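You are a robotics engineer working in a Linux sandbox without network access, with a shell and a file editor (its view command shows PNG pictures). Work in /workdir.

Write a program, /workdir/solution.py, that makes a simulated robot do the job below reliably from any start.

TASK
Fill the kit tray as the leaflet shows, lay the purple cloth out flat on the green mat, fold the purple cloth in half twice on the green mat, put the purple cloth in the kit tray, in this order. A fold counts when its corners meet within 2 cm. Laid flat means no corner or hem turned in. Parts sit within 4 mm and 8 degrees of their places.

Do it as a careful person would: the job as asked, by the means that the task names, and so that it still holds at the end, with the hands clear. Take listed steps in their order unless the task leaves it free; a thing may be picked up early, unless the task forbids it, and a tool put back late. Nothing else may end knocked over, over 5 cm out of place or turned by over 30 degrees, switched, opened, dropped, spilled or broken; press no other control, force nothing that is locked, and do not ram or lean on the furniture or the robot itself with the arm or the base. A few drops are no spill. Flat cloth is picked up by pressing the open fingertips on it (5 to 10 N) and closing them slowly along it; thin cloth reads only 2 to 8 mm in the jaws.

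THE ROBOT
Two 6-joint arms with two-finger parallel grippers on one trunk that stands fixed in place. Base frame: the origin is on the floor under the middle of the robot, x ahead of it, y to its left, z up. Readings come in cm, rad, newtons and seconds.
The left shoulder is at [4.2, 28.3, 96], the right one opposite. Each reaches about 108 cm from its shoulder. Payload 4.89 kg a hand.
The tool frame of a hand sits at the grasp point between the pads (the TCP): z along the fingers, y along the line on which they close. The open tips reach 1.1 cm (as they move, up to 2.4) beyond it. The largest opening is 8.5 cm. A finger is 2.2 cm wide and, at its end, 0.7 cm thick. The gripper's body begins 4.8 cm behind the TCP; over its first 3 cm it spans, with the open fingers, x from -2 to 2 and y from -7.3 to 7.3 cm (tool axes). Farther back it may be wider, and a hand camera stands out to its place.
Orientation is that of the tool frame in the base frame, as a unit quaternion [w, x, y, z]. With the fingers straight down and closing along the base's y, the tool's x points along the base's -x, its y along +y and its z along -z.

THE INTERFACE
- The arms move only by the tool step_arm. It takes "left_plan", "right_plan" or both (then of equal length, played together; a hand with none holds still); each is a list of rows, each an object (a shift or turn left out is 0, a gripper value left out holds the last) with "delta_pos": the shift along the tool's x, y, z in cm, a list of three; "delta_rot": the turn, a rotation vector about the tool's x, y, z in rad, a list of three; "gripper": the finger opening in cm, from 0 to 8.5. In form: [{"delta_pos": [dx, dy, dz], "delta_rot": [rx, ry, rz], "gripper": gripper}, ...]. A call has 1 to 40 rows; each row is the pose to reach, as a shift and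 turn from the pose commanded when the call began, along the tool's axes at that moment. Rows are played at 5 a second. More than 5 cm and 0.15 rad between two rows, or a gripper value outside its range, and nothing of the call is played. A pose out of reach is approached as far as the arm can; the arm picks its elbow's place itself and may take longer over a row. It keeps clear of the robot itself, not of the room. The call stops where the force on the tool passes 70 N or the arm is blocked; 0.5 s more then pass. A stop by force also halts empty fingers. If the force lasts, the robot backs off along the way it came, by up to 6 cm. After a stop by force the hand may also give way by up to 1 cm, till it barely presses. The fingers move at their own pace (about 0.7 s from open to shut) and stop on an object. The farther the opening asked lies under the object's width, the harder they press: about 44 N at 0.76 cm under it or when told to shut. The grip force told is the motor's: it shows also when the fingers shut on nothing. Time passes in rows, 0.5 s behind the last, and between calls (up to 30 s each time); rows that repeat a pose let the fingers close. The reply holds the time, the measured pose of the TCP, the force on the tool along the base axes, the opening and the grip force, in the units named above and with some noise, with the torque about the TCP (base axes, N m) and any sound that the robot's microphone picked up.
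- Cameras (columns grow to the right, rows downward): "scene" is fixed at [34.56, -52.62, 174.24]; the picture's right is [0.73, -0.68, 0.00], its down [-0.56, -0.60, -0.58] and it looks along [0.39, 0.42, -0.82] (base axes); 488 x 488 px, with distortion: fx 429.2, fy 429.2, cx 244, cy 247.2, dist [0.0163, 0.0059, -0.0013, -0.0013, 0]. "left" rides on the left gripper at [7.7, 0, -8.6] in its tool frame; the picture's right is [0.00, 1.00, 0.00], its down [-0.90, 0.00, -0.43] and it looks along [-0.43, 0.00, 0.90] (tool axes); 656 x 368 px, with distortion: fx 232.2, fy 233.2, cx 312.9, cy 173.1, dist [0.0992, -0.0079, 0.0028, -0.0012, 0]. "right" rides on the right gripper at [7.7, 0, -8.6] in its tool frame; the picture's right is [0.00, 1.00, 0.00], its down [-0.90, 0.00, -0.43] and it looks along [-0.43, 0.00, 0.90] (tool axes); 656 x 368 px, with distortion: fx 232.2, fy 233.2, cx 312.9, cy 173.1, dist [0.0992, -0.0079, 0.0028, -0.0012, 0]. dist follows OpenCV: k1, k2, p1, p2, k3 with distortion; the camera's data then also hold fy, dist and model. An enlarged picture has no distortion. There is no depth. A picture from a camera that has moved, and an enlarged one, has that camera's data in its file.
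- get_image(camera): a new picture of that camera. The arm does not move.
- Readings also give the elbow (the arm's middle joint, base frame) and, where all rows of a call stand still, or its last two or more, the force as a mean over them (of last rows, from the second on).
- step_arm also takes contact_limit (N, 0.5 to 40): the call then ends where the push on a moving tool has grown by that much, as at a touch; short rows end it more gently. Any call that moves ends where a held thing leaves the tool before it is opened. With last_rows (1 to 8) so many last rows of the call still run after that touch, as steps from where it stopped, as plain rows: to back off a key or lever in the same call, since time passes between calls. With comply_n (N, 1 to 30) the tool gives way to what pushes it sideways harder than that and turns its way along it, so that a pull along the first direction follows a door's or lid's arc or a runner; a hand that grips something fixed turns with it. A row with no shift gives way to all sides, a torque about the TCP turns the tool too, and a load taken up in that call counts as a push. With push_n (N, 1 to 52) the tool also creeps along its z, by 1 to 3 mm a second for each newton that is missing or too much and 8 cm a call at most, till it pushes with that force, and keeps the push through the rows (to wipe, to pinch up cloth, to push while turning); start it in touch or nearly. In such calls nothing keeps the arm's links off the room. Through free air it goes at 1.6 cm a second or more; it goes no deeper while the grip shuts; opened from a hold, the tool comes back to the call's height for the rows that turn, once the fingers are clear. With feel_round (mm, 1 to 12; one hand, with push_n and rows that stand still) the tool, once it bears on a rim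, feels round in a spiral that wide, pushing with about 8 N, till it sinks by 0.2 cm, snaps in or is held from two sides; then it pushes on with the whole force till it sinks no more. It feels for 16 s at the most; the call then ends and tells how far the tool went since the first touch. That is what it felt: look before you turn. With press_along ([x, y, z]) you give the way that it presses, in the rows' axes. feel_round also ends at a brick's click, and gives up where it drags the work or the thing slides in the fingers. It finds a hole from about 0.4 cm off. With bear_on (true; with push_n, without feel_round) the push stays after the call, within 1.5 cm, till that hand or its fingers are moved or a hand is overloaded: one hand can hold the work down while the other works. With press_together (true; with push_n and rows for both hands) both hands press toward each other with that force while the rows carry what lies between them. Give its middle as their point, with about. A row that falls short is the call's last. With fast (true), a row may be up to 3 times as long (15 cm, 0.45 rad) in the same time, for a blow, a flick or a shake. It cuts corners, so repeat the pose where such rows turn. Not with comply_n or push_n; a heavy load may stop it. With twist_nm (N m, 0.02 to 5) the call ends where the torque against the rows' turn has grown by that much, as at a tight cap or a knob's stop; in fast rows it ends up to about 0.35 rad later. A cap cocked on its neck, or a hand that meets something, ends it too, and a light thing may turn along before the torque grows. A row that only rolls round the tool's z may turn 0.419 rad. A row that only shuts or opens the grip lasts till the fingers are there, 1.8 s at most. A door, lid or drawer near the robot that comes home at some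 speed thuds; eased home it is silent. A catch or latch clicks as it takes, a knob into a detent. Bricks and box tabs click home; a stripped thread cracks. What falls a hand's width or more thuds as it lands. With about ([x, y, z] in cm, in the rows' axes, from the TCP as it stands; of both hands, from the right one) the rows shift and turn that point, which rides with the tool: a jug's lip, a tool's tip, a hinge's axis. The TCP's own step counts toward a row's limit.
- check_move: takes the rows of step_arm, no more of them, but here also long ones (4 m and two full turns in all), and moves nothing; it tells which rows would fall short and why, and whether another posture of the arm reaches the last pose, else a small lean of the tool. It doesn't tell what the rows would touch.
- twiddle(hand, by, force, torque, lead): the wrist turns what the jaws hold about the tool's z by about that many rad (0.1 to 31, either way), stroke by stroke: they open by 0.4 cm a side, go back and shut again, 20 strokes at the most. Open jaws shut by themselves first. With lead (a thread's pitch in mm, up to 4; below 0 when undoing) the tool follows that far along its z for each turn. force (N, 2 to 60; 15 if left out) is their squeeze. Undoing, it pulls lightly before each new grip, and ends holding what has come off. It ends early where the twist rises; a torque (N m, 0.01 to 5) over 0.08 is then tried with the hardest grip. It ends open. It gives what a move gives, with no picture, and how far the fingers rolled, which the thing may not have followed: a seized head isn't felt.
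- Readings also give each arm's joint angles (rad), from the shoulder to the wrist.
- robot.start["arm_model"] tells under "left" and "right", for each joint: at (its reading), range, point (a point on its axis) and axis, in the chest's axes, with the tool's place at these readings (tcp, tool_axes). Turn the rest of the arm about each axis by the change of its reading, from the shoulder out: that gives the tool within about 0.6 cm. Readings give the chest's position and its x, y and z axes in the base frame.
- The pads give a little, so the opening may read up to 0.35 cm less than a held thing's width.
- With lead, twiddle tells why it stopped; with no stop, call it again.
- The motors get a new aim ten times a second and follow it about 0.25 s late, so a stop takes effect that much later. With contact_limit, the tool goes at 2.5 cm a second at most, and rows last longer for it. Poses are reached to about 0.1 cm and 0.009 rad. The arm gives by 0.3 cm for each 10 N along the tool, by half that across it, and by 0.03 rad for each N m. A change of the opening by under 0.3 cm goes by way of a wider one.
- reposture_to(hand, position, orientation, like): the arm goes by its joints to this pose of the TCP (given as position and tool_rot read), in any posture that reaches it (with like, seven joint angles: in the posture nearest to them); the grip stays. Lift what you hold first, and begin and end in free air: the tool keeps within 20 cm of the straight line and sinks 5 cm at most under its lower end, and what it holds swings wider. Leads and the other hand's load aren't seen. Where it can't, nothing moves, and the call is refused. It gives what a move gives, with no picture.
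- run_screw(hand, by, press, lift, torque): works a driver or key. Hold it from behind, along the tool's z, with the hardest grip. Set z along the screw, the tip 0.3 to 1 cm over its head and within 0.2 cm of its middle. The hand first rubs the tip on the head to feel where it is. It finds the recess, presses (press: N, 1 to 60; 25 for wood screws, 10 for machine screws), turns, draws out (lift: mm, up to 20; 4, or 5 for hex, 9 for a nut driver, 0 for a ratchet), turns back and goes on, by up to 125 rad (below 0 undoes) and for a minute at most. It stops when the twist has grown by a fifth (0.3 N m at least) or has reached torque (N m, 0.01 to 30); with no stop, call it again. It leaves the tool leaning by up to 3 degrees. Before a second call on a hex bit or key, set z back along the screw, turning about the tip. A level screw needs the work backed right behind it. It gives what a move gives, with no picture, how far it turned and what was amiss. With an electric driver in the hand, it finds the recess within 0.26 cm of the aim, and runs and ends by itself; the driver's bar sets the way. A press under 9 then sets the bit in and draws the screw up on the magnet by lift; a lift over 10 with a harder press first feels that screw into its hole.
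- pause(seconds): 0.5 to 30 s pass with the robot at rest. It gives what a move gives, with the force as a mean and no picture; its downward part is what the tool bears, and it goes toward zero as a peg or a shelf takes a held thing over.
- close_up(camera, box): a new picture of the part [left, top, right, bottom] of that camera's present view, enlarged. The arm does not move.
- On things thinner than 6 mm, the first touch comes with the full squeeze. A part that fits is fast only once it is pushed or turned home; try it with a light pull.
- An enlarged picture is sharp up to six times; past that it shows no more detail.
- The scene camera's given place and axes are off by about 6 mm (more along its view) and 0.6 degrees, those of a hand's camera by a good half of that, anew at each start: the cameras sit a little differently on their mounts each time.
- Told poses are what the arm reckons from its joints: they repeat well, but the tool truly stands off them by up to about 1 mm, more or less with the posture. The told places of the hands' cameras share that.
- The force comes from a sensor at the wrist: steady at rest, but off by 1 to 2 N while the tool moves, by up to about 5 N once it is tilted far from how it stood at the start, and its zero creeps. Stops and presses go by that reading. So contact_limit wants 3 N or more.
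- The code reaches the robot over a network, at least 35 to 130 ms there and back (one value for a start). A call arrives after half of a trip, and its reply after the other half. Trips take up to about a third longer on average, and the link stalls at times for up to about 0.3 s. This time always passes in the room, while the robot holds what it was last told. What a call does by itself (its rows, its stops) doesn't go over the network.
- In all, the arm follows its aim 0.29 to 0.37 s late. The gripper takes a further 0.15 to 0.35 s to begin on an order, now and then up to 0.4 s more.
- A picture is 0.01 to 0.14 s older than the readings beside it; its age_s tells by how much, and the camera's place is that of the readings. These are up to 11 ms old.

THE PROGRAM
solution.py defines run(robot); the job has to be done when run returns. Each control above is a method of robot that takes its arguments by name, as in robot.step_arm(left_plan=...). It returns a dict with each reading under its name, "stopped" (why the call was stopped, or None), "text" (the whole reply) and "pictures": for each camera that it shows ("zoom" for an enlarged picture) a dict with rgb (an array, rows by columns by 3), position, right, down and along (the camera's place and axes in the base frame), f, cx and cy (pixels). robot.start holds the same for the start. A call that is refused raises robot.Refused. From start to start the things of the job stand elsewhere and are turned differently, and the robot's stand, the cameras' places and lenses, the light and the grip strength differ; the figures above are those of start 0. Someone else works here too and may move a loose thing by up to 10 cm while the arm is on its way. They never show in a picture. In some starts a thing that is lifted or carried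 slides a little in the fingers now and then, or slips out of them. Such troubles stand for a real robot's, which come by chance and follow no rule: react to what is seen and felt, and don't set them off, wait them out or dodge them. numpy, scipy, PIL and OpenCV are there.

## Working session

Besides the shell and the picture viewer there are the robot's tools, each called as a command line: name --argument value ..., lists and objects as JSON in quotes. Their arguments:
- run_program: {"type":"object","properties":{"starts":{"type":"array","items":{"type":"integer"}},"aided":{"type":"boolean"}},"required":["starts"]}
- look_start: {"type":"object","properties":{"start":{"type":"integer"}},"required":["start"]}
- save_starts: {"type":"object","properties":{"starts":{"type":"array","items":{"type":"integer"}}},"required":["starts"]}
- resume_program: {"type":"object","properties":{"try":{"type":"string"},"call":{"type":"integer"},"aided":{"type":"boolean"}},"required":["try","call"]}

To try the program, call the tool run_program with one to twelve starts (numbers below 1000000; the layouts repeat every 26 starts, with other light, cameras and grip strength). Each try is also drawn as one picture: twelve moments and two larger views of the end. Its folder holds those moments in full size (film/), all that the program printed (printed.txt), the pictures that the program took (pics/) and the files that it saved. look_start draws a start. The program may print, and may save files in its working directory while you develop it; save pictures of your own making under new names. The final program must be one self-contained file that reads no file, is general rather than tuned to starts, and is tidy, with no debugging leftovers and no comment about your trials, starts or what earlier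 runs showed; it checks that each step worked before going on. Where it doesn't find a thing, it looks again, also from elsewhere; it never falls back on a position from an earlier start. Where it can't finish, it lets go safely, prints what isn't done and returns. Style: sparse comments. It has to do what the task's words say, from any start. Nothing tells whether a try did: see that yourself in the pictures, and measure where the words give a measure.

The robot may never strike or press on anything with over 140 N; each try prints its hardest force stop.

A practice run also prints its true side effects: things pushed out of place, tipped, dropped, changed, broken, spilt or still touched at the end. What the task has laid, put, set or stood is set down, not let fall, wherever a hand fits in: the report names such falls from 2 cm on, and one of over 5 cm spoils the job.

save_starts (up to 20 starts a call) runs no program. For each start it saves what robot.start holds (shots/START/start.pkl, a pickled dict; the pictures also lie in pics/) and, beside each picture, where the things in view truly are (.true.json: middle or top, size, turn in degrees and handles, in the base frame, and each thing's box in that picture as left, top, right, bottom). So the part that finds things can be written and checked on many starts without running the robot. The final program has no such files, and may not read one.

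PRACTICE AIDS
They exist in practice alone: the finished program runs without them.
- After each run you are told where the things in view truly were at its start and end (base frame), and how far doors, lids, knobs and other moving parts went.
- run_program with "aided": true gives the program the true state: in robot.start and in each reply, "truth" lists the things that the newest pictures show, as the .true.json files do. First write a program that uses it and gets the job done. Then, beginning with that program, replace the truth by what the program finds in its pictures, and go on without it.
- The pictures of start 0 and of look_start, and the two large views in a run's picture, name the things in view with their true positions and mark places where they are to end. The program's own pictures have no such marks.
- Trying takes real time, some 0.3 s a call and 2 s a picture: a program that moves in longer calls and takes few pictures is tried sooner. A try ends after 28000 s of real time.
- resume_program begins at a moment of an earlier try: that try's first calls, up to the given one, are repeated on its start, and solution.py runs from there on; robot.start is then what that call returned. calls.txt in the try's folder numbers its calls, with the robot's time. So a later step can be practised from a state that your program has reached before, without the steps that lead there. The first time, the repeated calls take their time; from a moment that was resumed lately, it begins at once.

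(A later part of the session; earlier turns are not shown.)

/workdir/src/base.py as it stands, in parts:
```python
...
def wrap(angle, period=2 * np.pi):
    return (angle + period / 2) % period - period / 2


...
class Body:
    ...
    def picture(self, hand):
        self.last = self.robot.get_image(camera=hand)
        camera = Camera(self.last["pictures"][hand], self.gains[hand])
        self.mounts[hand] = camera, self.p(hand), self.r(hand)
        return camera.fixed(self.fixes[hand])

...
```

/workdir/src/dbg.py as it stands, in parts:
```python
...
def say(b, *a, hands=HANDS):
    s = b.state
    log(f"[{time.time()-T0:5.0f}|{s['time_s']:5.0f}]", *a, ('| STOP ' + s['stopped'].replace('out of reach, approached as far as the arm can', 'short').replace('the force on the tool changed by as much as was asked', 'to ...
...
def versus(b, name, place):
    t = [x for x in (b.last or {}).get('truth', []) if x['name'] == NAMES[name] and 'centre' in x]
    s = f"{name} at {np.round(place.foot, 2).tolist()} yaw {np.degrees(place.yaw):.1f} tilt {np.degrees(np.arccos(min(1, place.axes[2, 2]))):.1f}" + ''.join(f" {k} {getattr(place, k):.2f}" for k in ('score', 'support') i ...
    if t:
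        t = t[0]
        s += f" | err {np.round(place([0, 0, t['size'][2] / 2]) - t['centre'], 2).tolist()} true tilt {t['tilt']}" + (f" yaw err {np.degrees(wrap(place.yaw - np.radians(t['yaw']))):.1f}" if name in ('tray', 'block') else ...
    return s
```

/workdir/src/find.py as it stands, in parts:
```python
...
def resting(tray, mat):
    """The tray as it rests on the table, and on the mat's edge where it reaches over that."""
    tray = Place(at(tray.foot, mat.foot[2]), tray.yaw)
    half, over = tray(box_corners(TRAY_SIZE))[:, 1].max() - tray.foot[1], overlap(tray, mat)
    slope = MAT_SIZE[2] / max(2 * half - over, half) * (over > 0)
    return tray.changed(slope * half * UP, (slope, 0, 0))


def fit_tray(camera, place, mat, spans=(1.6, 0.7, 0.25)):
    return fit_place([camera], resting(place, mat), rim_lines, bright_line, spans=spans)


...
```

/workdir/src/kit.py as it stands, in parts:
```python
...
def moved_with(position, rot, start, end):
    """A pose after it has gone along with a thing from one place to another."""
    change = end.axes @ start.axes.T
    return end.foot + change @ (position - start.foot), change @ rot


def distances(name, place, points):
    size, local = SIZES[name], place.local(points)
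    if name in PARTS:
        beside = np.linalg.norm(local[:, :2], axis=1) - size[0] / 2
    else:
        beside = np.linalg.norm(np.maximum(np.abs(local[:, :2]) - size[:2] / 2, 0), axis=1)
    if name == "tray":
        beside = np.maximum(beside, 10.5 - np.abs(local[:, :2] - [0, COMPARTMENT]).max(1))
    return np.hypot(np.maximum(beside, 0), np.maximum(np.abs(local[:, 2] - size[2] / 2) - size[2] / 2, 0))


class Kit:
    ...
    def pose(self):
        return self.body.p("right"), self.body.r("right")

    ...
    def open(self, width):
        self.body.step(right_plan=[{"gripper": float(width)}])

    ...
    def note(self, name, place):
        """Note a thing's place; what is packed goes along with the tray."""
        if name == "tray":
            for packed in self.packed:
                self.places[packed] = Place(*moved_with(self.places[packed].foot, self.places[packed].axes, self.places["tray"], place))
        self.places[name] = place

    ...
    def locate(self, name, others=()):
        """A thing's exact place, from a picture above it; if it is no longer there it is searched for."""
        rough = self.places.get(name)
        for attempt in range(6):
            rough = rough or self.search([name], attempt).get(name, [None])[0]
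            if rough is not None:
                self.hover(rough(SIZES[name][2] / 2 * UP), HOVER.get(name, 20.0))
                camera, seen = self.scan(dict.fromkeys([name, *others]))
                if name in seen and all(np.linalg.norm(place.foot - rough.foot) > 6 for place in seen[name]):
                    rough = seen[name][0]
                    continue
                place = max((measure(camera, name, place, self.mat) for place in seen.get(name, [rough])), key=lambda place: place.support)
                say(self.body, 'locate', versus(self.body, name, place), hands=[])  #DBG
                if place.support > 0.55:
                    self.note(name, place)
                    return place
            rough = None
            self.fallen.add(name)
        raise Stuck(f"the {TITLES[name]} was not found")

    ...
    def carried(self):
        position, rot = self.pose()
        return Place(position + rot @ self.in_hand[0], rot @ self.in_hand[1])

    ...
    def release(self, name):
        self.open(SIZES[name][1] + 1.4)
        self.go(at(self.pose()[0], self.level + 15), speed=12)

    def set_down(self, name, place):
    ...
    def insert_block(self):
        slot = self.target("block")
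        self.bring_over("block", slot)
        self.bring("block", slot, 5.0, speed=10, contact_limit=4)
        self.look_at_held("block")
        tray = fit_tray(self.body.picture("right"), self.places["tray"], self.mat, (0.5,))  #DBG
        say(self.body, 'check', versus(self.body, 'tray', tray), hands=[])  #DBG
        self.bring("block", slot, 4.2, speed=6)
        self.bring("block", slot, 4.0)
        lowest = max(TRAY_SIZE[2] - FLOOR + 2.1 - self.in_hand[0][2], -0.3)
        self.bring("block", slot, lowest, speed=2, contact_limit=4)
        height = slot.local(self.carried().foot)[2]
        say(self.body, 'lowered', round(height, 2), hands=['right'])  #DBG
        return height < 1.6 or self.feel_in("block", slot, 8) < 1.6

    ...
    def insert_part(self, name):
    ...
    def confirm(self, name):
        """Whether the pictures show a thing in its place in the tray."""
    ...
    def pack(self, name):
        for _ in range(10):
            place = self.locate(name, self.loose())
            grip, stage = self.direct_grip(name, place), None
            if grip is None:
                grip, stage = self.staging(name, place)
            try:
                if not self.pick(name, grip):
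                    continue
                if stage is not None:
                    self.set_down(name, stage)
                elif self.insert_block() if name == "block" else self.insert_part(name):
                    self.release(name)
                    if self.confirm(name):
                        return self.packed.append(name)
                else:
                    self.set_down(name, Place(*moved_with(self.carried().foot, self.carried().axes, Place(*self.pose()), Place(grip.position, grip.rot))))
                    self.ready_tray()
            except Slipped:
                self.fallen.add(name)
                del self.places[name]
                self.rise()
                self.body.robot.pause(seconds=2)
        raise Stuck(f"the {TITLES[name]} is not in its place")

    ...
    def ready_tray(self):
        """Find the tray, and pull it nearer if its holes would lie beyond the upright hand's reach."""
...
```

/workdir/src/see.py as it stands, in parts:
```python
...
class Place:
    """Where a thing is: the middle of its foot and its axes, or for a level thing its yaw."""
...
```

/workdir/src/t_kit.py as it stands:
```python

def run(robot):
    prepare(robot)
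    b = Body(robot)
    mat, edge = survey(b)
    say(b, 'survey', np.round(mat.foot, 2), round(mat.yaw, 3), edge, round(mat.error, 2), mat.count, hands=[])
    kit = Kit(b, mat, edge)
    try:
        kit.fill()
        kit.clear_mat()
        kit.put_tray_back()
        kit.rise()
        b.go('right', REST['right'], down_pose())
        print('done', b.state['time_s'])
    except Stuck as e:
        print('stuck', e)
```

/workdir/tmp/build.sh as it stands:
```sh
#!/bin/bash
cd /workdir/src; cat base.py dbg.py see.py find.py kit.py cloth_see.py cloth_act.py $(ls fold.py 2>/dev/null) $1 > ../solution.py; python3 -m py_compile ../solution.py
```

View /workdir/tmp/a.png

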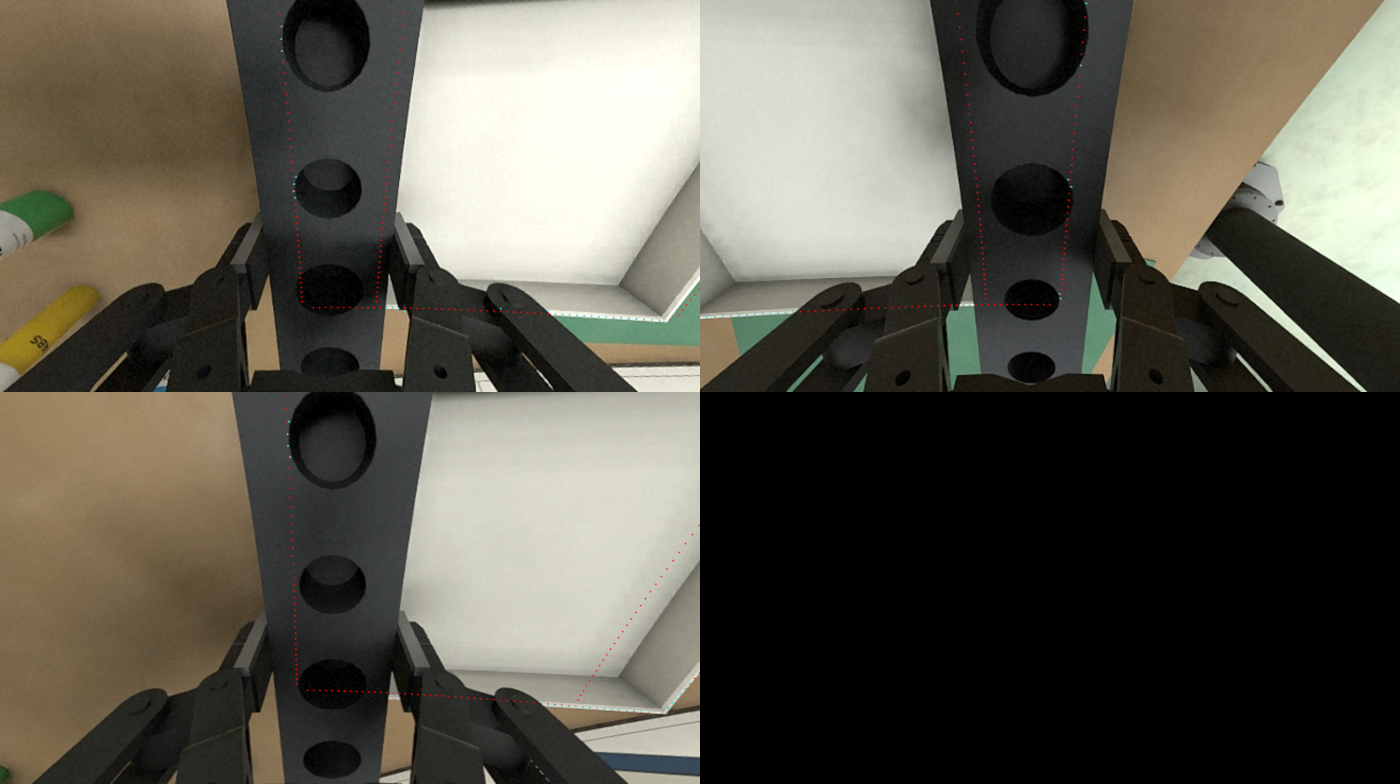

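```bash
cd /workdir && python3 - <<'EOF'
p='src/kit.py'; s=open(p).read()
s=s.replace('''        tray = fit_tray(self.body.picture("right"), self.places["tray"], self.mat, (0.5,))  #DBG
        say(self.body, 'check', versus(self.body, 'tray', tray), hands=[])  #DBG
''','')
s=s.replace('''        if name == "tray":
            for packed in self.packed:
''','''        if name == "tray" and self.packed:
            place = resting(Place(place.foot, self.places[name].yaw + wrap(place.yaw - self.places[name].yaw, np.pi)), self.mat)
            for packed in self.packed:
''')
s=s.replace('''                    self.note(name, place)
                    return place
''','''                    self.note(name, place)
                    return self.places[name]
''')
s=s.replace('''                if stage is not None:
                    self.set_down(name, stage)
                elif self.insert_block() if name == "block" else self.insert_part(name):
                    self.release(name)
                    if self.confirm(name):
                        return self.packed.append(name)
                else:
                    self.set_down(name, Place(*moved_with(self.carried().foot, self.carried().axes, Place(*self.pose()), Place(grip.position, grip.rot))))
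                    self.ready_tray()
''','''                if stage is not None:
                    self.set_down(name, stage)
                    continue
                if self.insert_block() if name == "block" else self.insert_part(name):
                    self.release(name)
                    if self.confirm(name):
                        return self.packed.append(name)
                else:
                    self.set_down(name, Place(*moved_with(self.carried().foot, self.carried().axes, Place(*self.pose()), Place(grip.position, grip.rot))))
                self.ready_tray()
''')
open(p,'w').write(s)
EOF
tmp/build.sh t_kit.py; grep -v "scan" runs/035_start23/log.txt | cut -c1-200 | sed -n 1,60p
```

```text
[   91|   61] survey [81.55 16.53 74.02] 0.001 61.04777898139142 0.25 1552 
[   99|   65] locate tray at [86.14, -3.16, 74.2] yaw 149.8 tilt 0.6 support 0.58 | err [0.04, -0.08, 0.0] true tilt 1 yaw err -0.2 
[  104|   68] locate block at [78.41, -29.09, 74.02] yaw -171.1 tilt 0.0 support 0.89 | err [0.01, 0.11, 0.02] true tilt 0 yaw err -0.1 
[  104|   68] grip [9. 0.] -0.99 7.4 
[  108|   71] close look block at [78.45, -29.11, 74.02] yaw -171.1 tilt 0.0 support 0.91 | err [0.05, 0.09, 0.02] true tilt 0 yaw err -0.1 
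[  115|   76] close look block at [78.4, -29.11, 74.02] yaw -171.1 tilt 0.0 support 0.83 | err [0.0, 0.09, 0.02] true tilt 0 yaw err -0.1 
[  118|   78] gripped  | r p[78.5, -29.1, 78.5] F[0.5, 0.3, 0.3] o5.38 g43.2
[  134|   86] held block at [80.76, -12.53, 79.48] yaw 149.9 tilt 0.2 support 0.81 | err [0.07, 0.18, 0.08] true tilt 0 yaw err -0.1 moved [ 0.09  0.15 -0.04] [ 0.4 -0.2 -0.2] 
[  135|   86] check tray at [86.28, -2.9, 74.2] yaw 149.9 tilt 0.6 support 0.12 | err [0.18, 0.18, 0.0] true tilt 1 yaw err -0.1 
[  142|   89] lowered 2.84 | STOP row 6 (right hand): touch | r p[80.8, -12.9, 81.7] F[0.1, 0.5, -0.5] o5.38 g43.4
[  189|  108] felt [-0.1  -0.03  0.58]  | r p[80.8, -12.9, 79.4] F[-1.8, 0.0, 8.0] o5.38 g43.5
[  204|  116] confirm block at [80.74, -12.63, 74.59] yaw 150.0 tilt 0.6 support 1.00 | err [0.04, 0.05, 0.09] true tilt 1 yaw err 0.0 [-0.09  0.01  0.18] 
[  210|  119] locate blue at [69.39, -47.72, 74.02] yaw 0.0 tilt 0.0 support 0.81 | err [-0.01, 0.08, 0.07] true tilt 0 
[  210|  119] grip [-5.  0.] -1.0 5.0 
[  216|  123] close look blue at [69.39, -47.71, 74.02] yaw 0.0 tilt 0.0 support 0.91 | err [-0.01, 0.09, 0.07] true tilt 0 
[  223|  128] close look blue at [69.48, -47.72, 74.02] yaw 0.0 tilt 0.0 support 0.89 | err [0.08, 0.08, 0.07] true tilt 0 
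[  226|  129] gripped  | r p[69.4, -47.8, 79.7] F[0.5, 0.3, 0.6] o2.96 g44.0
[  242|  137] held blue at [87.51, -16.29, 81.58] yaw -25.0 tilt 0.7 support 0.92 | err [0.09, 0.05, 0.03] true tilt 1 moved [-0.07  0.18  0.  ] [0. 0. 0.] 
[  242|  137] hole block at [80.79, -12.58, 74.59] yaw 150.0 tilt 0.6 support 0.24 | err [0.09, 0.09, 0.09] true tilt 1 yaw err 0.0 [0.05 0.04 0.  ] 
[  254|  142] lowered -0.21 | STOP row 11 (right hand): touch | r p[87.3, -16.6, 81.7] F[0.3, 0.4, 1.4] o2.96 g43.1
[  260|  145] confirm True blue at [87.38, -16.4, 76.25] yaw 150.0 tilt 0.6 | err [0.08, 0.15, 0.2] true tilt 1 
[  266|  149] locate green at [83.31, -53.25, 74.02] yaw 0.0 tilt 0.0 support 0.83 | err [0.01, 0.05, 0.07] true tilt 0 
[  266|  149] grip [-8.  0.] -1.0 5.0 
[  272|  153] close look green at [83.33, -53.23, 74.02] yaw 0.0 tilt 0.0 support 0.94 | err [0.03, 0.07, 0.07] true tilt 0 
[  279|  158] close look green at [83.37, -53.24, 74.02] yaw 0.0 tilt 0.0 support 0.87 | err [0.07, 0.06, 0.07] true tilt 0 
[  282|  160] gripped  | r p[83.3, -53.2, 79.6] F[0.4, 0.2, 0.7] o2.96 g44.0
[  301|  168] held green at [82.8, -13.57, 81.65] yaw -21.6 tilt 0.6 support 0.92 | err [0.08, 0.09, -0.0] true tilt 1 moved [0.01 0.2  0.  ] [0. 0. 0.] 
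[  301|  168] hole block at [80.8, -12.55, 74.59] yaw 150.0 tilt 0.6 support 0.30 | err [0.1, 0.13, 0.09] true tilt 1 yaw err 0.0 [0.01 0.04 0.  ] 
[  312|  173] lowered -0.17 | STOP row 12 (right hand): touch | r p[82.5, -14.0, 81.7] F[0.5, 0.2, 1.2] o2.96 g43.5
[  318|  176] confirm True green at [82.7, -13.67, 76.28] yaw 150.0 tilt 0.6 | err [0.11, 0.19, 0.23] true tilt 1 
[  326|  181] locate yellow at [69.28, -66.77, 74.02] yaw 0.0 tilt 0.0 support 0.11 | err [-31.72, -25.07, 0.02] true tilt 0 
[  335|  187] locate yellow at [101.01, -41.67, 74.02] yaw 0.0 tilt 0.0 support 0.89 | err [0.01, 0.03, 0.02] true tilt 0 
[  336|  187] grip [ 0. 11.] -0.2 4.4 
[  342|  191] close look yellow at [100.99, -41.63, 74.02] yaw 0.0 tilt 0.0 support 0.96 | err [-0.01, 0.07, 0.02] true tilt 0 
[  349|  196] close look yellow at [101.05, -41.63, 74.02] yaw 0.0 tilt 0.0 support 0.95 | err [0.05, 0.07, 0.02] true tilt 0 
[  353|  198] gripped  | r p[101.0, -41.6, 79.7] F[0.9, 0.2, -0.2] o2.5 g43.3
[  373|  207] set down [ 94.09 -44.49  73.91] | STOP row 9 (right hand): touch | r p[94.1, -44.5, 79.6] F[-0.4, -0.1, 1.1] o2.5 g43.6
[  382|  213] locate yellow at [94.12, -44.32, 74.02] yaw 0.0 tilt 0.0 support 0.88 | err [0.02, 0.08, 0.02] true tilt 0 
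[  382|  213] grip [-2.  0.] -1.0 4.4 
[  387|  216] close look yellow at [94.1, -44.31, 74.02] yaw 0.0 tilt 0.0 support 0.95 | err [-0.0, 0.09, 0.02] true tilt 0 
[  396|  220] close look yellow at [94.17, -44.31, 74.02] yaw 0.0 tilt 0.0 support 0.95 | err [0.07, 0.09, 0.02] true tilt 0 
[  399|  222] gripped  | r p[94.1, -44.3, 79.7] F[0.5, 0.0, 0.0] o2.5 g43.4
[  417|  230] held yellow at [78.29, -10.99, 81.64] yaw -28.5 tilt 0.7 support 1.00 | err [0.08, 0.07, 0.04] true tilt 1 moved [0.   0.17 0.  ] [0. 0. 0.] 
[  417|  230] hole block at [80.83, -12.55, 74.59] yaw 150.0 tilt 0.6 support 0.40 | err [0.13, 0.12, 0.09] true tilt 1 yaw err 0.0 [ 0.03 -0.    0.  ] 
[  428|  236] lowered -0.2 | STOP row 11 (right hand): touch | r p[78.2, -11.3, 81.8] F[0.8, 0.4, 0.9] o2.5 g43.5
[  434|  239] confirm True yellow at [78.23, -11.07, 76.3] yaw 150.0 tilt 0.6 | err [0.13, 0.09, 0.2] true tilt 1 
[  440|  242] locate red at [95.41, -33.89, 74.02] yaw 0.0 tilt 0.0 support 1.00 | err [0.01, 0.01, 0.07] true tilt 0 
[  440|  242] grip [5. 0.] -1.0 4.4 
[  445|  244] close look red at [95.43, -33.79, 74.02] yaw 0.0 tilt 0.0 support 0.98 | err [0.03, 0.11, 0.07] true tilt 0 
[  453|  249] close look red at [95.45, -33.78, 74.02] yaw 0.0 tilt 0.0 support 0.97 | err [0.05, 0.12, 0.07] true tilt 0 
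[  455|  251] gripped  | r p[95.4, -33.8, 79.6] F[0.6, 0.1, 0.4] o2.42 g44.0
[  472|  259] held red at [74.15, -8.56, 81.72] yaw -35.1 tilt 0.4 support 0.97 | err [0.14, 0.12, 0.07] true tilt 0 moved [0.04 0.19 0.  ] [0. 0. 0.] 
[  472|  259] hole block at [80.8, -12.53, 74.59] yaw 150.0 tilt 0.6 support 0.44 | err [0.1, 0.15, 0.09] true tilt 1 yaw err 0.0 [-0.03  0.02  0.  ] 
[  482|  264] lowered -0.2 | STOP row 11 (right hand): touch | r p[73.9, -8.9, 81.7] F[0.5, 0.3, 2.2] o2.42 g44.1
[  488|  267] confirm True red at [74.03, -8.64, 76.33] yaw 150.0 tilt 0.6 | err [0.13, 0.12, 0.18] true tilt 1 
[  494|  270] locate tray at [86.51, -3.09, 74.2] yaw 150.0 tilt 0.6 support 0.65 | err [0.21, 0.19, 0.0] true tilt 1 yaw err -0.0 
[  494|  270] wall [10.7 -6.   4. ] 60 1 
[  508|  280] wall gripped  | r p[80.3, 7.4, 78.3] F[0.3, 0.6, 1.1] o0.27 g39.4
[  552|  296] wall moved  | r p[74.1, -29.0, 78.1] F[0.3, 0.7, -0.4] o0.27 g39.2
[  562|  302] locate tray at [80.48, -39.76, 74.02] yaw 150.1 tilt 0.0 support 0.61 | err [0.28, -0.06, 0.02] true tilt 0 yaw err 0.1 
```

run_program --starts '[0,13,9,19,24,20,22,14,6,11]' --aided true

```text
start 0: the program ran to its end; ended at 293 s after 169 calls; force stops 0; side effects: none; picture: runs/036_start0/film.png
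truly, at the start (base frame, cm): kit tray middle [83.1, -19.6, 75.7], turned -91.0 degrees; foam block middle [73.5, -35.4, 76.1], turned 2.0 degrees; blue spray bottle middle [75.7, -44.5, 78.8], turned -178.0 degrees; green refill bottle middle [88.0, -56.2, 78.1], turned -105.0 degrees; yellow swab tube middle [83.8, -49.5, 77.6], turned -94.0 degrees; red lens brush middle [93.0, -35.1, 77.9], turned -154.0 degrees; purple cloth middle [89.0, 36.3, 76.1], its own corners [[81.7, 40.1, 74.2], [86.6, 35.3, 74.1], [83.1, 32.3, 75.7], [95.0, 47.4, 74.1]], 24% lying open; green mat top [81.5, 11.5, 74.2], turned -90.0 degrees; kit tray top [80.1, -19.5, 74.3], turned -91.0 degrees
truly, at the end (base frame, cm): kit tray middle [83.1, -19.6, 75.7], turned -92.0 degrees; foam block middle [94.0, -19.8, 76.5], turned -92.0 degrees; blue spray bottle middle [94.2, -12.3, 80.8], turned -88.0 degrees; green refill bottle middle [94.1, -17.6, 80.1], turned -8.0 degrees; yellow swab tube middle [93.9, -22.8, 79.6], turned 0.0 degrees; red lens brush middle [93.8, -27.7, 79.9], turned -70.0 degrees; purple cloth middle [89.0, 36.3, 76.1], its own corners [[81.7, 40.1, 74.2], [86.6, 35.3, 74.1], [83.1, 32.3, 75.7], [95.0, 47.4, 74.1]], 24% lying open; green mat top [81.5, 11.5, 74.2], turned -90.0 degrees; kit tray top [80.1, -19.5, 74.3], turned -92.0 degrees
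done 292.9

start 13: the program ran to its end; ended at 328 s after 180 calls; force stops 0; side effects: none; picture: runs/036_start13/film.png
truly, at the start (base frame, cm): kit tray middle [87.0, -13.3, 75.9], turned 0.0 degrees; foam block middle [79.3, -53.4, 76.1], turned -108.0 degrees; blue spray bottle middle [67.1, -36.4, 78.8], turned -63.0 degrees; green refill bottle middle [66.3, -46.9, 78.1], turned 156.0 degrees; yellow swab tube middle [79.3, -36.0, 77.6], turned 73.0 degrees; red lens brush middle [85.7, -37.6, 77.9], turned -118.0 degrees; purple cloth middle [85.3, 35.1, 76.2], its own corners [[77.1, 39.4, 74.6], [83.7, 33.2, 74.3], [80.7, 29.8, 74.1], [89.1, 44.2, 74.1]], 22% lying open; green mat top [81.5, 6.5, 74.2], turned -90.0 degrees; kit tray top [86.9, -16.3, 74.5], turned 0.0 degrees
truly, at the end (base frame, cm): kit tray middle [86.9, -13.4, 75.9], turned -1.0 degrees; foam block middle [87.0, -2.5, 76.7], turned 0.0 degrees; blue spray bottle middle [79.3, -2.5, 81.0], turned -70.0 degrees; green refill bottle middle [84.8, -2.5, 80.3], turned 161.0 degrees; yellow swab tube middle [89.9, -2.5, 79.8], turned 69.0 degrees; red lens brush middle [94.7, -2.5, 80.1], turned -124.0 degrees; purple cloth middle [85.3, 35.1, 76.2], its own corners [[77.1, 39.4, 74.6], [83.7, 33.2, 74.3], [80.7, 29.8, 74.1], [89.1, 44.2, 74.1]], 22% lying open; green mat top [81.5, 6.5, 74.2], turned -90.0 degrees; kit tray top [86.9, -16.4, 74.5], turned -1.0 degrees
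done 328.0

start 9: the program ran to its end; ended at 336 s after 193 calls; force stops 0; side effects: none; picture: runs/036_start9/film.png
truly, at the start (base frame, cm): kit tray middle [86.0, -27.0, 75.9], turned 146.0 degrees; foam block middle [108.1, -55.8, 76.1], turned -23.0 degrees; blue spray bottle middle [86.4, -73.0, 78.8], turned -39.0 degrees; green refill bottle middle [88.2, -66.2, 78.1], turned -16.0 degrees; yellow swab tube middle [88.2, -49.9, 77.6], turned 122.0 degrees; red lens brush middle [79.5, -66.4, 77.9], turned 105.0 degrees; purple cloth middle [83.0, 25.0, 76.0], its own corners [[74.5, 29.1, 74.8], [81.5, 23.7, 74.1], [80.1, 18.2, 74.1], [87.7, 35.8, 74.1]], 25% lying open; green mat top [86.5, -3.5, 74.2], turned -90.0 degrees; kit tray top [87.7, -24.5, 74.5], turned 146.0 degrees
truly, at the end (base frame, cm): kit tray middle [86.1, -27.1, 75.9], turned 146.0 degrees; foam block middle [80.1, -36.0, 76.6], turned 147.0 degrees; blue spray bottle middle [86.3, -40.3, 80.9], turned -17.0 degrees; green refill bottle middle [81.8, -37.3, 80.2], turned -33.0 degrees; yellow swab tube middle [77.5, -34.4, 79.7], turned 93.0 degrees; red lens brush middle [73.6, -31.8, 80.1], turned 89.0 degrees; purple cloth middle [83.0, 25.0, 76.0], its own corners [[74.5, 29.1, 74.8], [81.5, 23.7, 74.1], [80.1, 18.2, 74.1], [87.7, 35.8, 74.1]], 25% lying open; green mat top [86.5, -3.5, 74.2], turned -90.0 degrees; kit tray top [87.8, -24.6, 74.5], turned 146.0 degrees
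done 336.3

start 19: the program ran to its end; ended at 346 s after 210 calls; force stops 0; side effects: none; picture: runs/036_start19/film.png
truly, at the start (base frame, cm): kit tray middle [83.8, -26.2, 75.8], turned 173.0 degrees; foam block middle [82.5, -46.0, 76.1], turned 2.0 degrees; blue spray bottle middle [83.3, -61.0, 78.8], turned -163.0 degrees; green refill bottle middle [71.5, -63.8, 78.1], turned -101.0 degrees; yellow swab tube middle [107.9, -46.4, 77.6], turned -122.0 degrees; red lens brush middle [90.2, -55.1, 77.9], turned -16.0 degrees; purple cloth middle [82.7, 23.5, 76.3], its own corners [[73.6, 25.2, 74.1], [80.8, 22.2, 74.1], [79.5, 18.0, 75.6], [83.7, 34.6, 74.1]], 21% lying open; green mat top [81.5, 1.5, 74.2], turned -90.0 degrees; kit tray top [84.1, -23.3, 74.5], turned 173.0 degrees
truly, at the end (base frame, cm): kit tray middle [83.7, -26.2, 75.8], turned 173.0 degrees; foam block middle [82.2, -37.0, 76.5], turned 173.0 degrees; blue spray bottle middle [89.7, -38.0, 80.9], turned -156.0 degrees; green refill bottle middle [84.3, -37.3, 80.2], turned -89.0 degrees; yellow swab tube middle [79.2, -36.7, 79.6], turned -114.0 degrees; red lens brush middle [74.4, -36.1, 80.0], turned -15.0 degrees; purple cloth middle [82.7, 23.5, 76.3], its own corners [[73.6, 25.2, 74.1], [80.8, 22.2, 74.1], [79.5, 18.0, 75.6], [83.7, 34.6, 74.1]], 21% lying open; green mat top [81.5, 1.5, 74.2], turned -90.0 degrees; kit tray top [84.1, -23.2, 74.5], turned 173.0 degrees
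done 346.4

start 24: the program ran to its end; ended at 332 s after 195 calls; force stops 0; side effects: none; picture: runs/036_start24/film.png
truly, at the start (base frame, cm): kit tray middle [84.5, -14.5, 75.7], turned -90.0 degrees; foam block middle [93.0, -30.8, 76.1], turned 175.0 degrees; blue spray bottle middle [88.7, -38.5, 78.8], turned -26.0 degrees; green refill bottle middle [70.3, -30.9, 78.1], turned -7.0 degrees; yellow swab tube middle [84.6, -49.3, 77.6], turned 95.0 degrees; red lens brush middle [100.6, -43.7, 77.9], turned 56.0 degrees; purple cloth middle [83.6, 47.4, 76.2], its own corners [[74.9, 52.6, 75.6], [81.7, 45.3, 74.3], [79.3, 42.7, 76.0], [86.1, 58.2, 74.1]], 24% lying open; green mat top [86.5, 16.5, 74.2], turned -90.0 degrees; kit tray top [81.5, -14.5, 74.3], turned -90.0 degrees
truly, at the end (base frame, cm): kit tray middle [76.5, -14.5, 75.7], turned -90.0 degrees; foam block middle [87.4, -14.6, 76.5], turned -90.0 degrees; blue spray bottle middle [87.5, -7.0, 80.8], turned 61.0 degrees; green refill bottle middle [87.4, -12.5, 80.1], turned 75.0 degrees; yellow swab tube middle [87.3, -17.6, 79.6], turned -169.0 degrees; red lens brush middle [87.3, -22.5, 79.9], turned 146.0 degrees; purple cloth middle [83.6, 47.4, 76.2], its own corners [[74.9, 52.6, 75.6], [81.7, 45.3, 74.3], [79.3, 42.7, 76.0], [86.1, 58.2, 74.1]], 24% lying open; green mat top [86.5, 16.5, 74.2], turned -90.0 degrees; kit tray top [73.5, -14.5, 74.3], turned -90.0 degrees
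stuck the kit tray was not found

start 20: the program ran to its end; ended at 304 s after 171 calls; force stops 0; side effects: none; picture: runs/036_start20/film.png
truly, at the start (base frame, cm): kit tray middle [88.7, -22.4, 75.8], turned -67.0 degrees; foam block middle [70.8, -50.8, 76.1], turned 91.0 degrees; blue spray bottle middle [84.9, -49.1, 78.8], turned -167.0 degrees; green refill bottle middle [93.3, -63.6, 78.1], turned 150.0 degrees; yellow swab tube middle [87.9, -54.6, 77.6], turned -119.0 degrees; red lens brush middle [90.2, -46.4, 77.9], turned 48.0 degrees; purple cloth middle [74.7, 29.3, 76.0], its own corners [[68.3, 36.2, 75.2], [72.4, 29.1, 74.1], [69.6, 25.8, 76.3], [83.1, 37.6, 74.1]], 26% lying open; green mat top [81.5, 1.5, 74.2], turned -90.0 degrees; kit tray top [86.0, -23.6, 74.5], turned -67.0 degrees
truly, at the end (base frame, cm): kit tray middle [88.6, -22.4, 75.8], turned -67.0 degrees; foam block middle [98.5, -18.2, 76.7], turned -67.0 degrees; blue spray bottle middle [95.5, -11.1, 81.1], turned 141.0 degrees; green refill bottle middle [97.7, -16.1, 80.3], turned 97.0 degrees; yellow swab tube middle [99.6, -21.0, 79.8], turned -178.0 degrees; red lens brush middle [101.6, -25.4, 80.1], turned -17.0 degrees; purple cloth middle [74.7, 29.3, 76.0], its own corners [[68.3, 36.2, 75.2], [72.4, 29.1, 74.1], [69.6, 25.8, 76.3], [83.1, 37.6, 74.1]], 26% lying open; green mat top [81.5, 1.5, 74.2], turned -90.0 degrees; kit tray top [85.8, -23.5, 74.5], turned -67.0 degrees
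done 304.2

start 22: the program ran to its end; ended at 424 s after 246 calls; force stops 0; side effects: none; picture: runs/036_start22/film.png
truly, at the start (base frame, cm): kit tray middle [85.1, -15.5, 75.9], turned -107.0 degrees; foam block middle [92.5, -41.9, 76.1], turned -31.0 degrees; blue spray bottle middle [67.9, -34.8, 78.8], turned 30.0 degrees; green refill bottle middle [79.5, -58.3, 78.1], turned -20.0 degrees; yellow swab tube middle [77.2, -47.8, 77.6], turned -18.0 degrees; red lens brush middle [95.7, -57.2, 77.9], turned 110.0 degrees; purple cloth middle [79.4, 34.5, 76.4], its own corners [[73.4, 40.7, 74.7], [78.1, 34.2, 74.1], [72.5, 30.1, 74.1], [89.0, 41.3, 74.1]], 23% lying open; green mat top [81.5, 6.5, 74.2], turned -90.0 degrees; kit tray top [82.2, -14.6, 74.5], turned -107.0 degrees
truly, at the end (base frame, cm): kit tray middle [85.1, -15.5, 75.9], turned -107.0 degrees; foam block middle [95.5, -18.7, 76.6], turned -107.0 degrees; blue spray bottle middle [97.8, -11.5, 81.0], turned 103.0 degrees; green refill bottle middle [96.1, -16.7, 80.3], turned 91.0 degrees; yellow swab tube middle [94.6, -21.6, 79.7], turned 60.0 degrees; red lens brush middle [93.2, -26.2, 80.0], turned -96.0 degrees; purple cloth middle [79.4, 34.5, 76.4], its own corners [[73.4, 40.7, 74.7], [78.1, 34.2, 74.1], [72.5, 30.1, 74.1], [89.0, 41.3, 74.1]], 23% lying open; green mat top [81.5, 6.5, 74.2], turned -90.0 degrees; kit tray top [82.2, -14.6, 74.5], turned -107.0 degrees
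done 424.1

start 14: the program ran to its end; ended at 295 s after 180 calls; force stops 0; side effects: none; picture: runs/036_start14/film.png
truly, at the start (base frame, cm): kit tray middle [78.1, -26.5, 75.8], turned -177.0 degrees; foam block middle [93.5, -48.6, 76.1], turned 177.0 degrees; blue spray bottle middle [74.2, -52.7, 78.8], turned 91.0 degrees; green refill bottle middle [82.1, -58.8, 78.1], turned 39.0 degrees; yellow swab tube middle [73.6, -58.1, 77.6], turned -42.0 degrees; red lens brush middle [104.2, -61.5, 77.9], turned 98.0 degrees; purple cloth middle [78.4, 27.0, 75.8], its own corners [[70.5, 33.7, 75.1], [75.5, 26.5, 74.1], [78.8, 13.8, 74.7], [88.0, 36.7, 74.3]], 36% lying open; green mat top [81.5, -3.5, 74.2], turned -90.0 degrees; kit tray top [77.9, -23.5, 74.5], turned -177.0 degrees
truly, at the end (base frame, cm): kit tray middle [78.1, -26.6, 75.9], turned -176.0 degrees; foam block middle [78.7, -37.5, 76.5], turned -177.0 degrees; blue spray bottle middle [86.2, -37.2, 80.9], turned 52.0 degrees; green refill bottle middle [80.8, -37.5, 80.2], turned 56.0 degrees; yellow swab tube middle [75.6, -37.7, 79.6], turned -24.0 degrees; red lens brush middle [70.8, -38.0, 80.0], turned 115.0 degrees; purple cloth middle [78.4, 27.0, 75.8], its own corners [[70.5, 33.7, 75.1], [75.5, 26.5, 74.1], [78.8, 13.8, 74.7], [88.0, 36.7, 74.3]], 36% lying open; green mat top [81.5, -3.5, 74.2], turned -90.0 degrees; kit tray top [77.9, -23.6, 74.5], turned -176.0 degrees
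done 295.1

start 6: the program ran to its end; ended at 334 s after 197 calls; force stops 0; side effects: none; picture: runs/036_start6/film.png
truly, at the start (base frame, cm): kit tray middle [81.6, -23.1, 75.8], turned 176.0 degrees; foam block middle [87.8, -43.1, 76.1], turned 3.0 degrees; blue spray bottle middle [79.2, -61.2, 78.8], turned -107.0 degrees; green refill bottle middle [69.6, -61.8, 78.1], turned -154.0 degrees; yellow swab tube middle [96.4, -51.4, 77.6], turned 51.0 degrees; red lens brush middle [70.1, -43.0, 77.9], turned 143.0 degrees; purple cloth middle [89.6, 30.1, 75.9], its own corners [[83.3, 38.3, 74.5], [86.3, 30.3, 74.2], [91.4, 15.3, 74.3], [96.9, 39.4, 74.1]], 35% lying open; green mat top [81.5, 1.5, 74.2], turned -90.0 degrees; kit tray top [81.9, -20.1, 74.5], turned 176.0 degrees
truly, at the end (base frame, cm): kit tray middle [81.7, -23.1, 75.8], turned 177.0 degrees; foam block middle [81.2, -33.9, 76.5], turned 176.0 degrees; blue spray bottle middle [88.7, -34.5, 80.9], turned -96.0 degrees; green refill bottle middle [83.3, -34.2, 80.2], turned -141.0 degrees; yellow swab tube middle [78.1, -33.8, 79.6], turned 51.0 degrees; red lens brush middle [73.3, -33.4, 80.0], turned 141.0 degrees; purple cloth middle [89.6, 30.1, 75.9], its own corners [[83.3, 38.3, 74.5], [86.3, 30.3, 74.2], [91.4, 15.3, 74.3], [96.9, 39.4, 74.1]], 35% lying open; green mat top [81.5, 1.5, 74.2], turned -90.0 degrees; kit tray top [81.9, -20.1, 74.5], turned 177.0 degrees
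done 333.8

start 11: the program ran to its end; ended at 298 s after 173 calls; force stops 0; side effects: none; picture: runs/036_start11/film.png
truly, at the start (base frame, cm): kit tray middle [82.8, -16.5, 75.9], turned -127.0 degrees; foam block middle [88.7, -40.3, 76.1], turned 12.0 degrees; blue spray bottle middle [79.5, -60.9, 78.8], turned -175.0 degrees; green refill bottle middle [91.4, -60.0, 78.1], turned 158.0 degrees; yellow swab tube middle [85.7, -54.0, 77.6], turned 23.0 degrees; red lens brush middle [65.1, -39.0, 77.9], turned -134.0 degrees; purple cloth middle [77.8, 31.9, 75.9], its own corners [[68.8, 36.8, 74.4], [76.3, 31.0, 74.1], [75.3, 25.2, 76.4], [84.7, 42.7, 74.1]], 27% lying open; green mat top [81.5, 6.5, 74.2], turned -90.0 degrees; kit tray top [80.4, -14.7, 74.5], turned -127.0 degrees
truly, at the end (base frame, cm): kit tray middle [82.8, -16.4, 75.9], turned -127.0 degrees; foam block middle [91.4, -22.9, 76.6], turned -127.0 degrees; blue spray bottle middle [96.0, -16.9, 81.0], turned -107.0 degrees; green refill bottle middle [92.7, -21.2, 80.3], turned -136.0 degrees; yellow swab tube middle [89.6, -25.4, 79.7], turned 83.0 degrees; red lens brush middle [86.7, -29.2, 80.0], turned -84.0 degrees; purple cloth middle [77.8, 31.9, 75.9], its own corners [[68.8, 36.8, 74.4], [76.3, 31.0, 74.1], [75.3, 25.2, 76.4], [84.7, 42.7, 74.1]], 27% lying open; green mat top [81.5, 6.5, 74.2], turned -90.0 degrees; kit tray top [80.4, -14.6, 74.5], turned -127.0 degrees
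done 298.4
```

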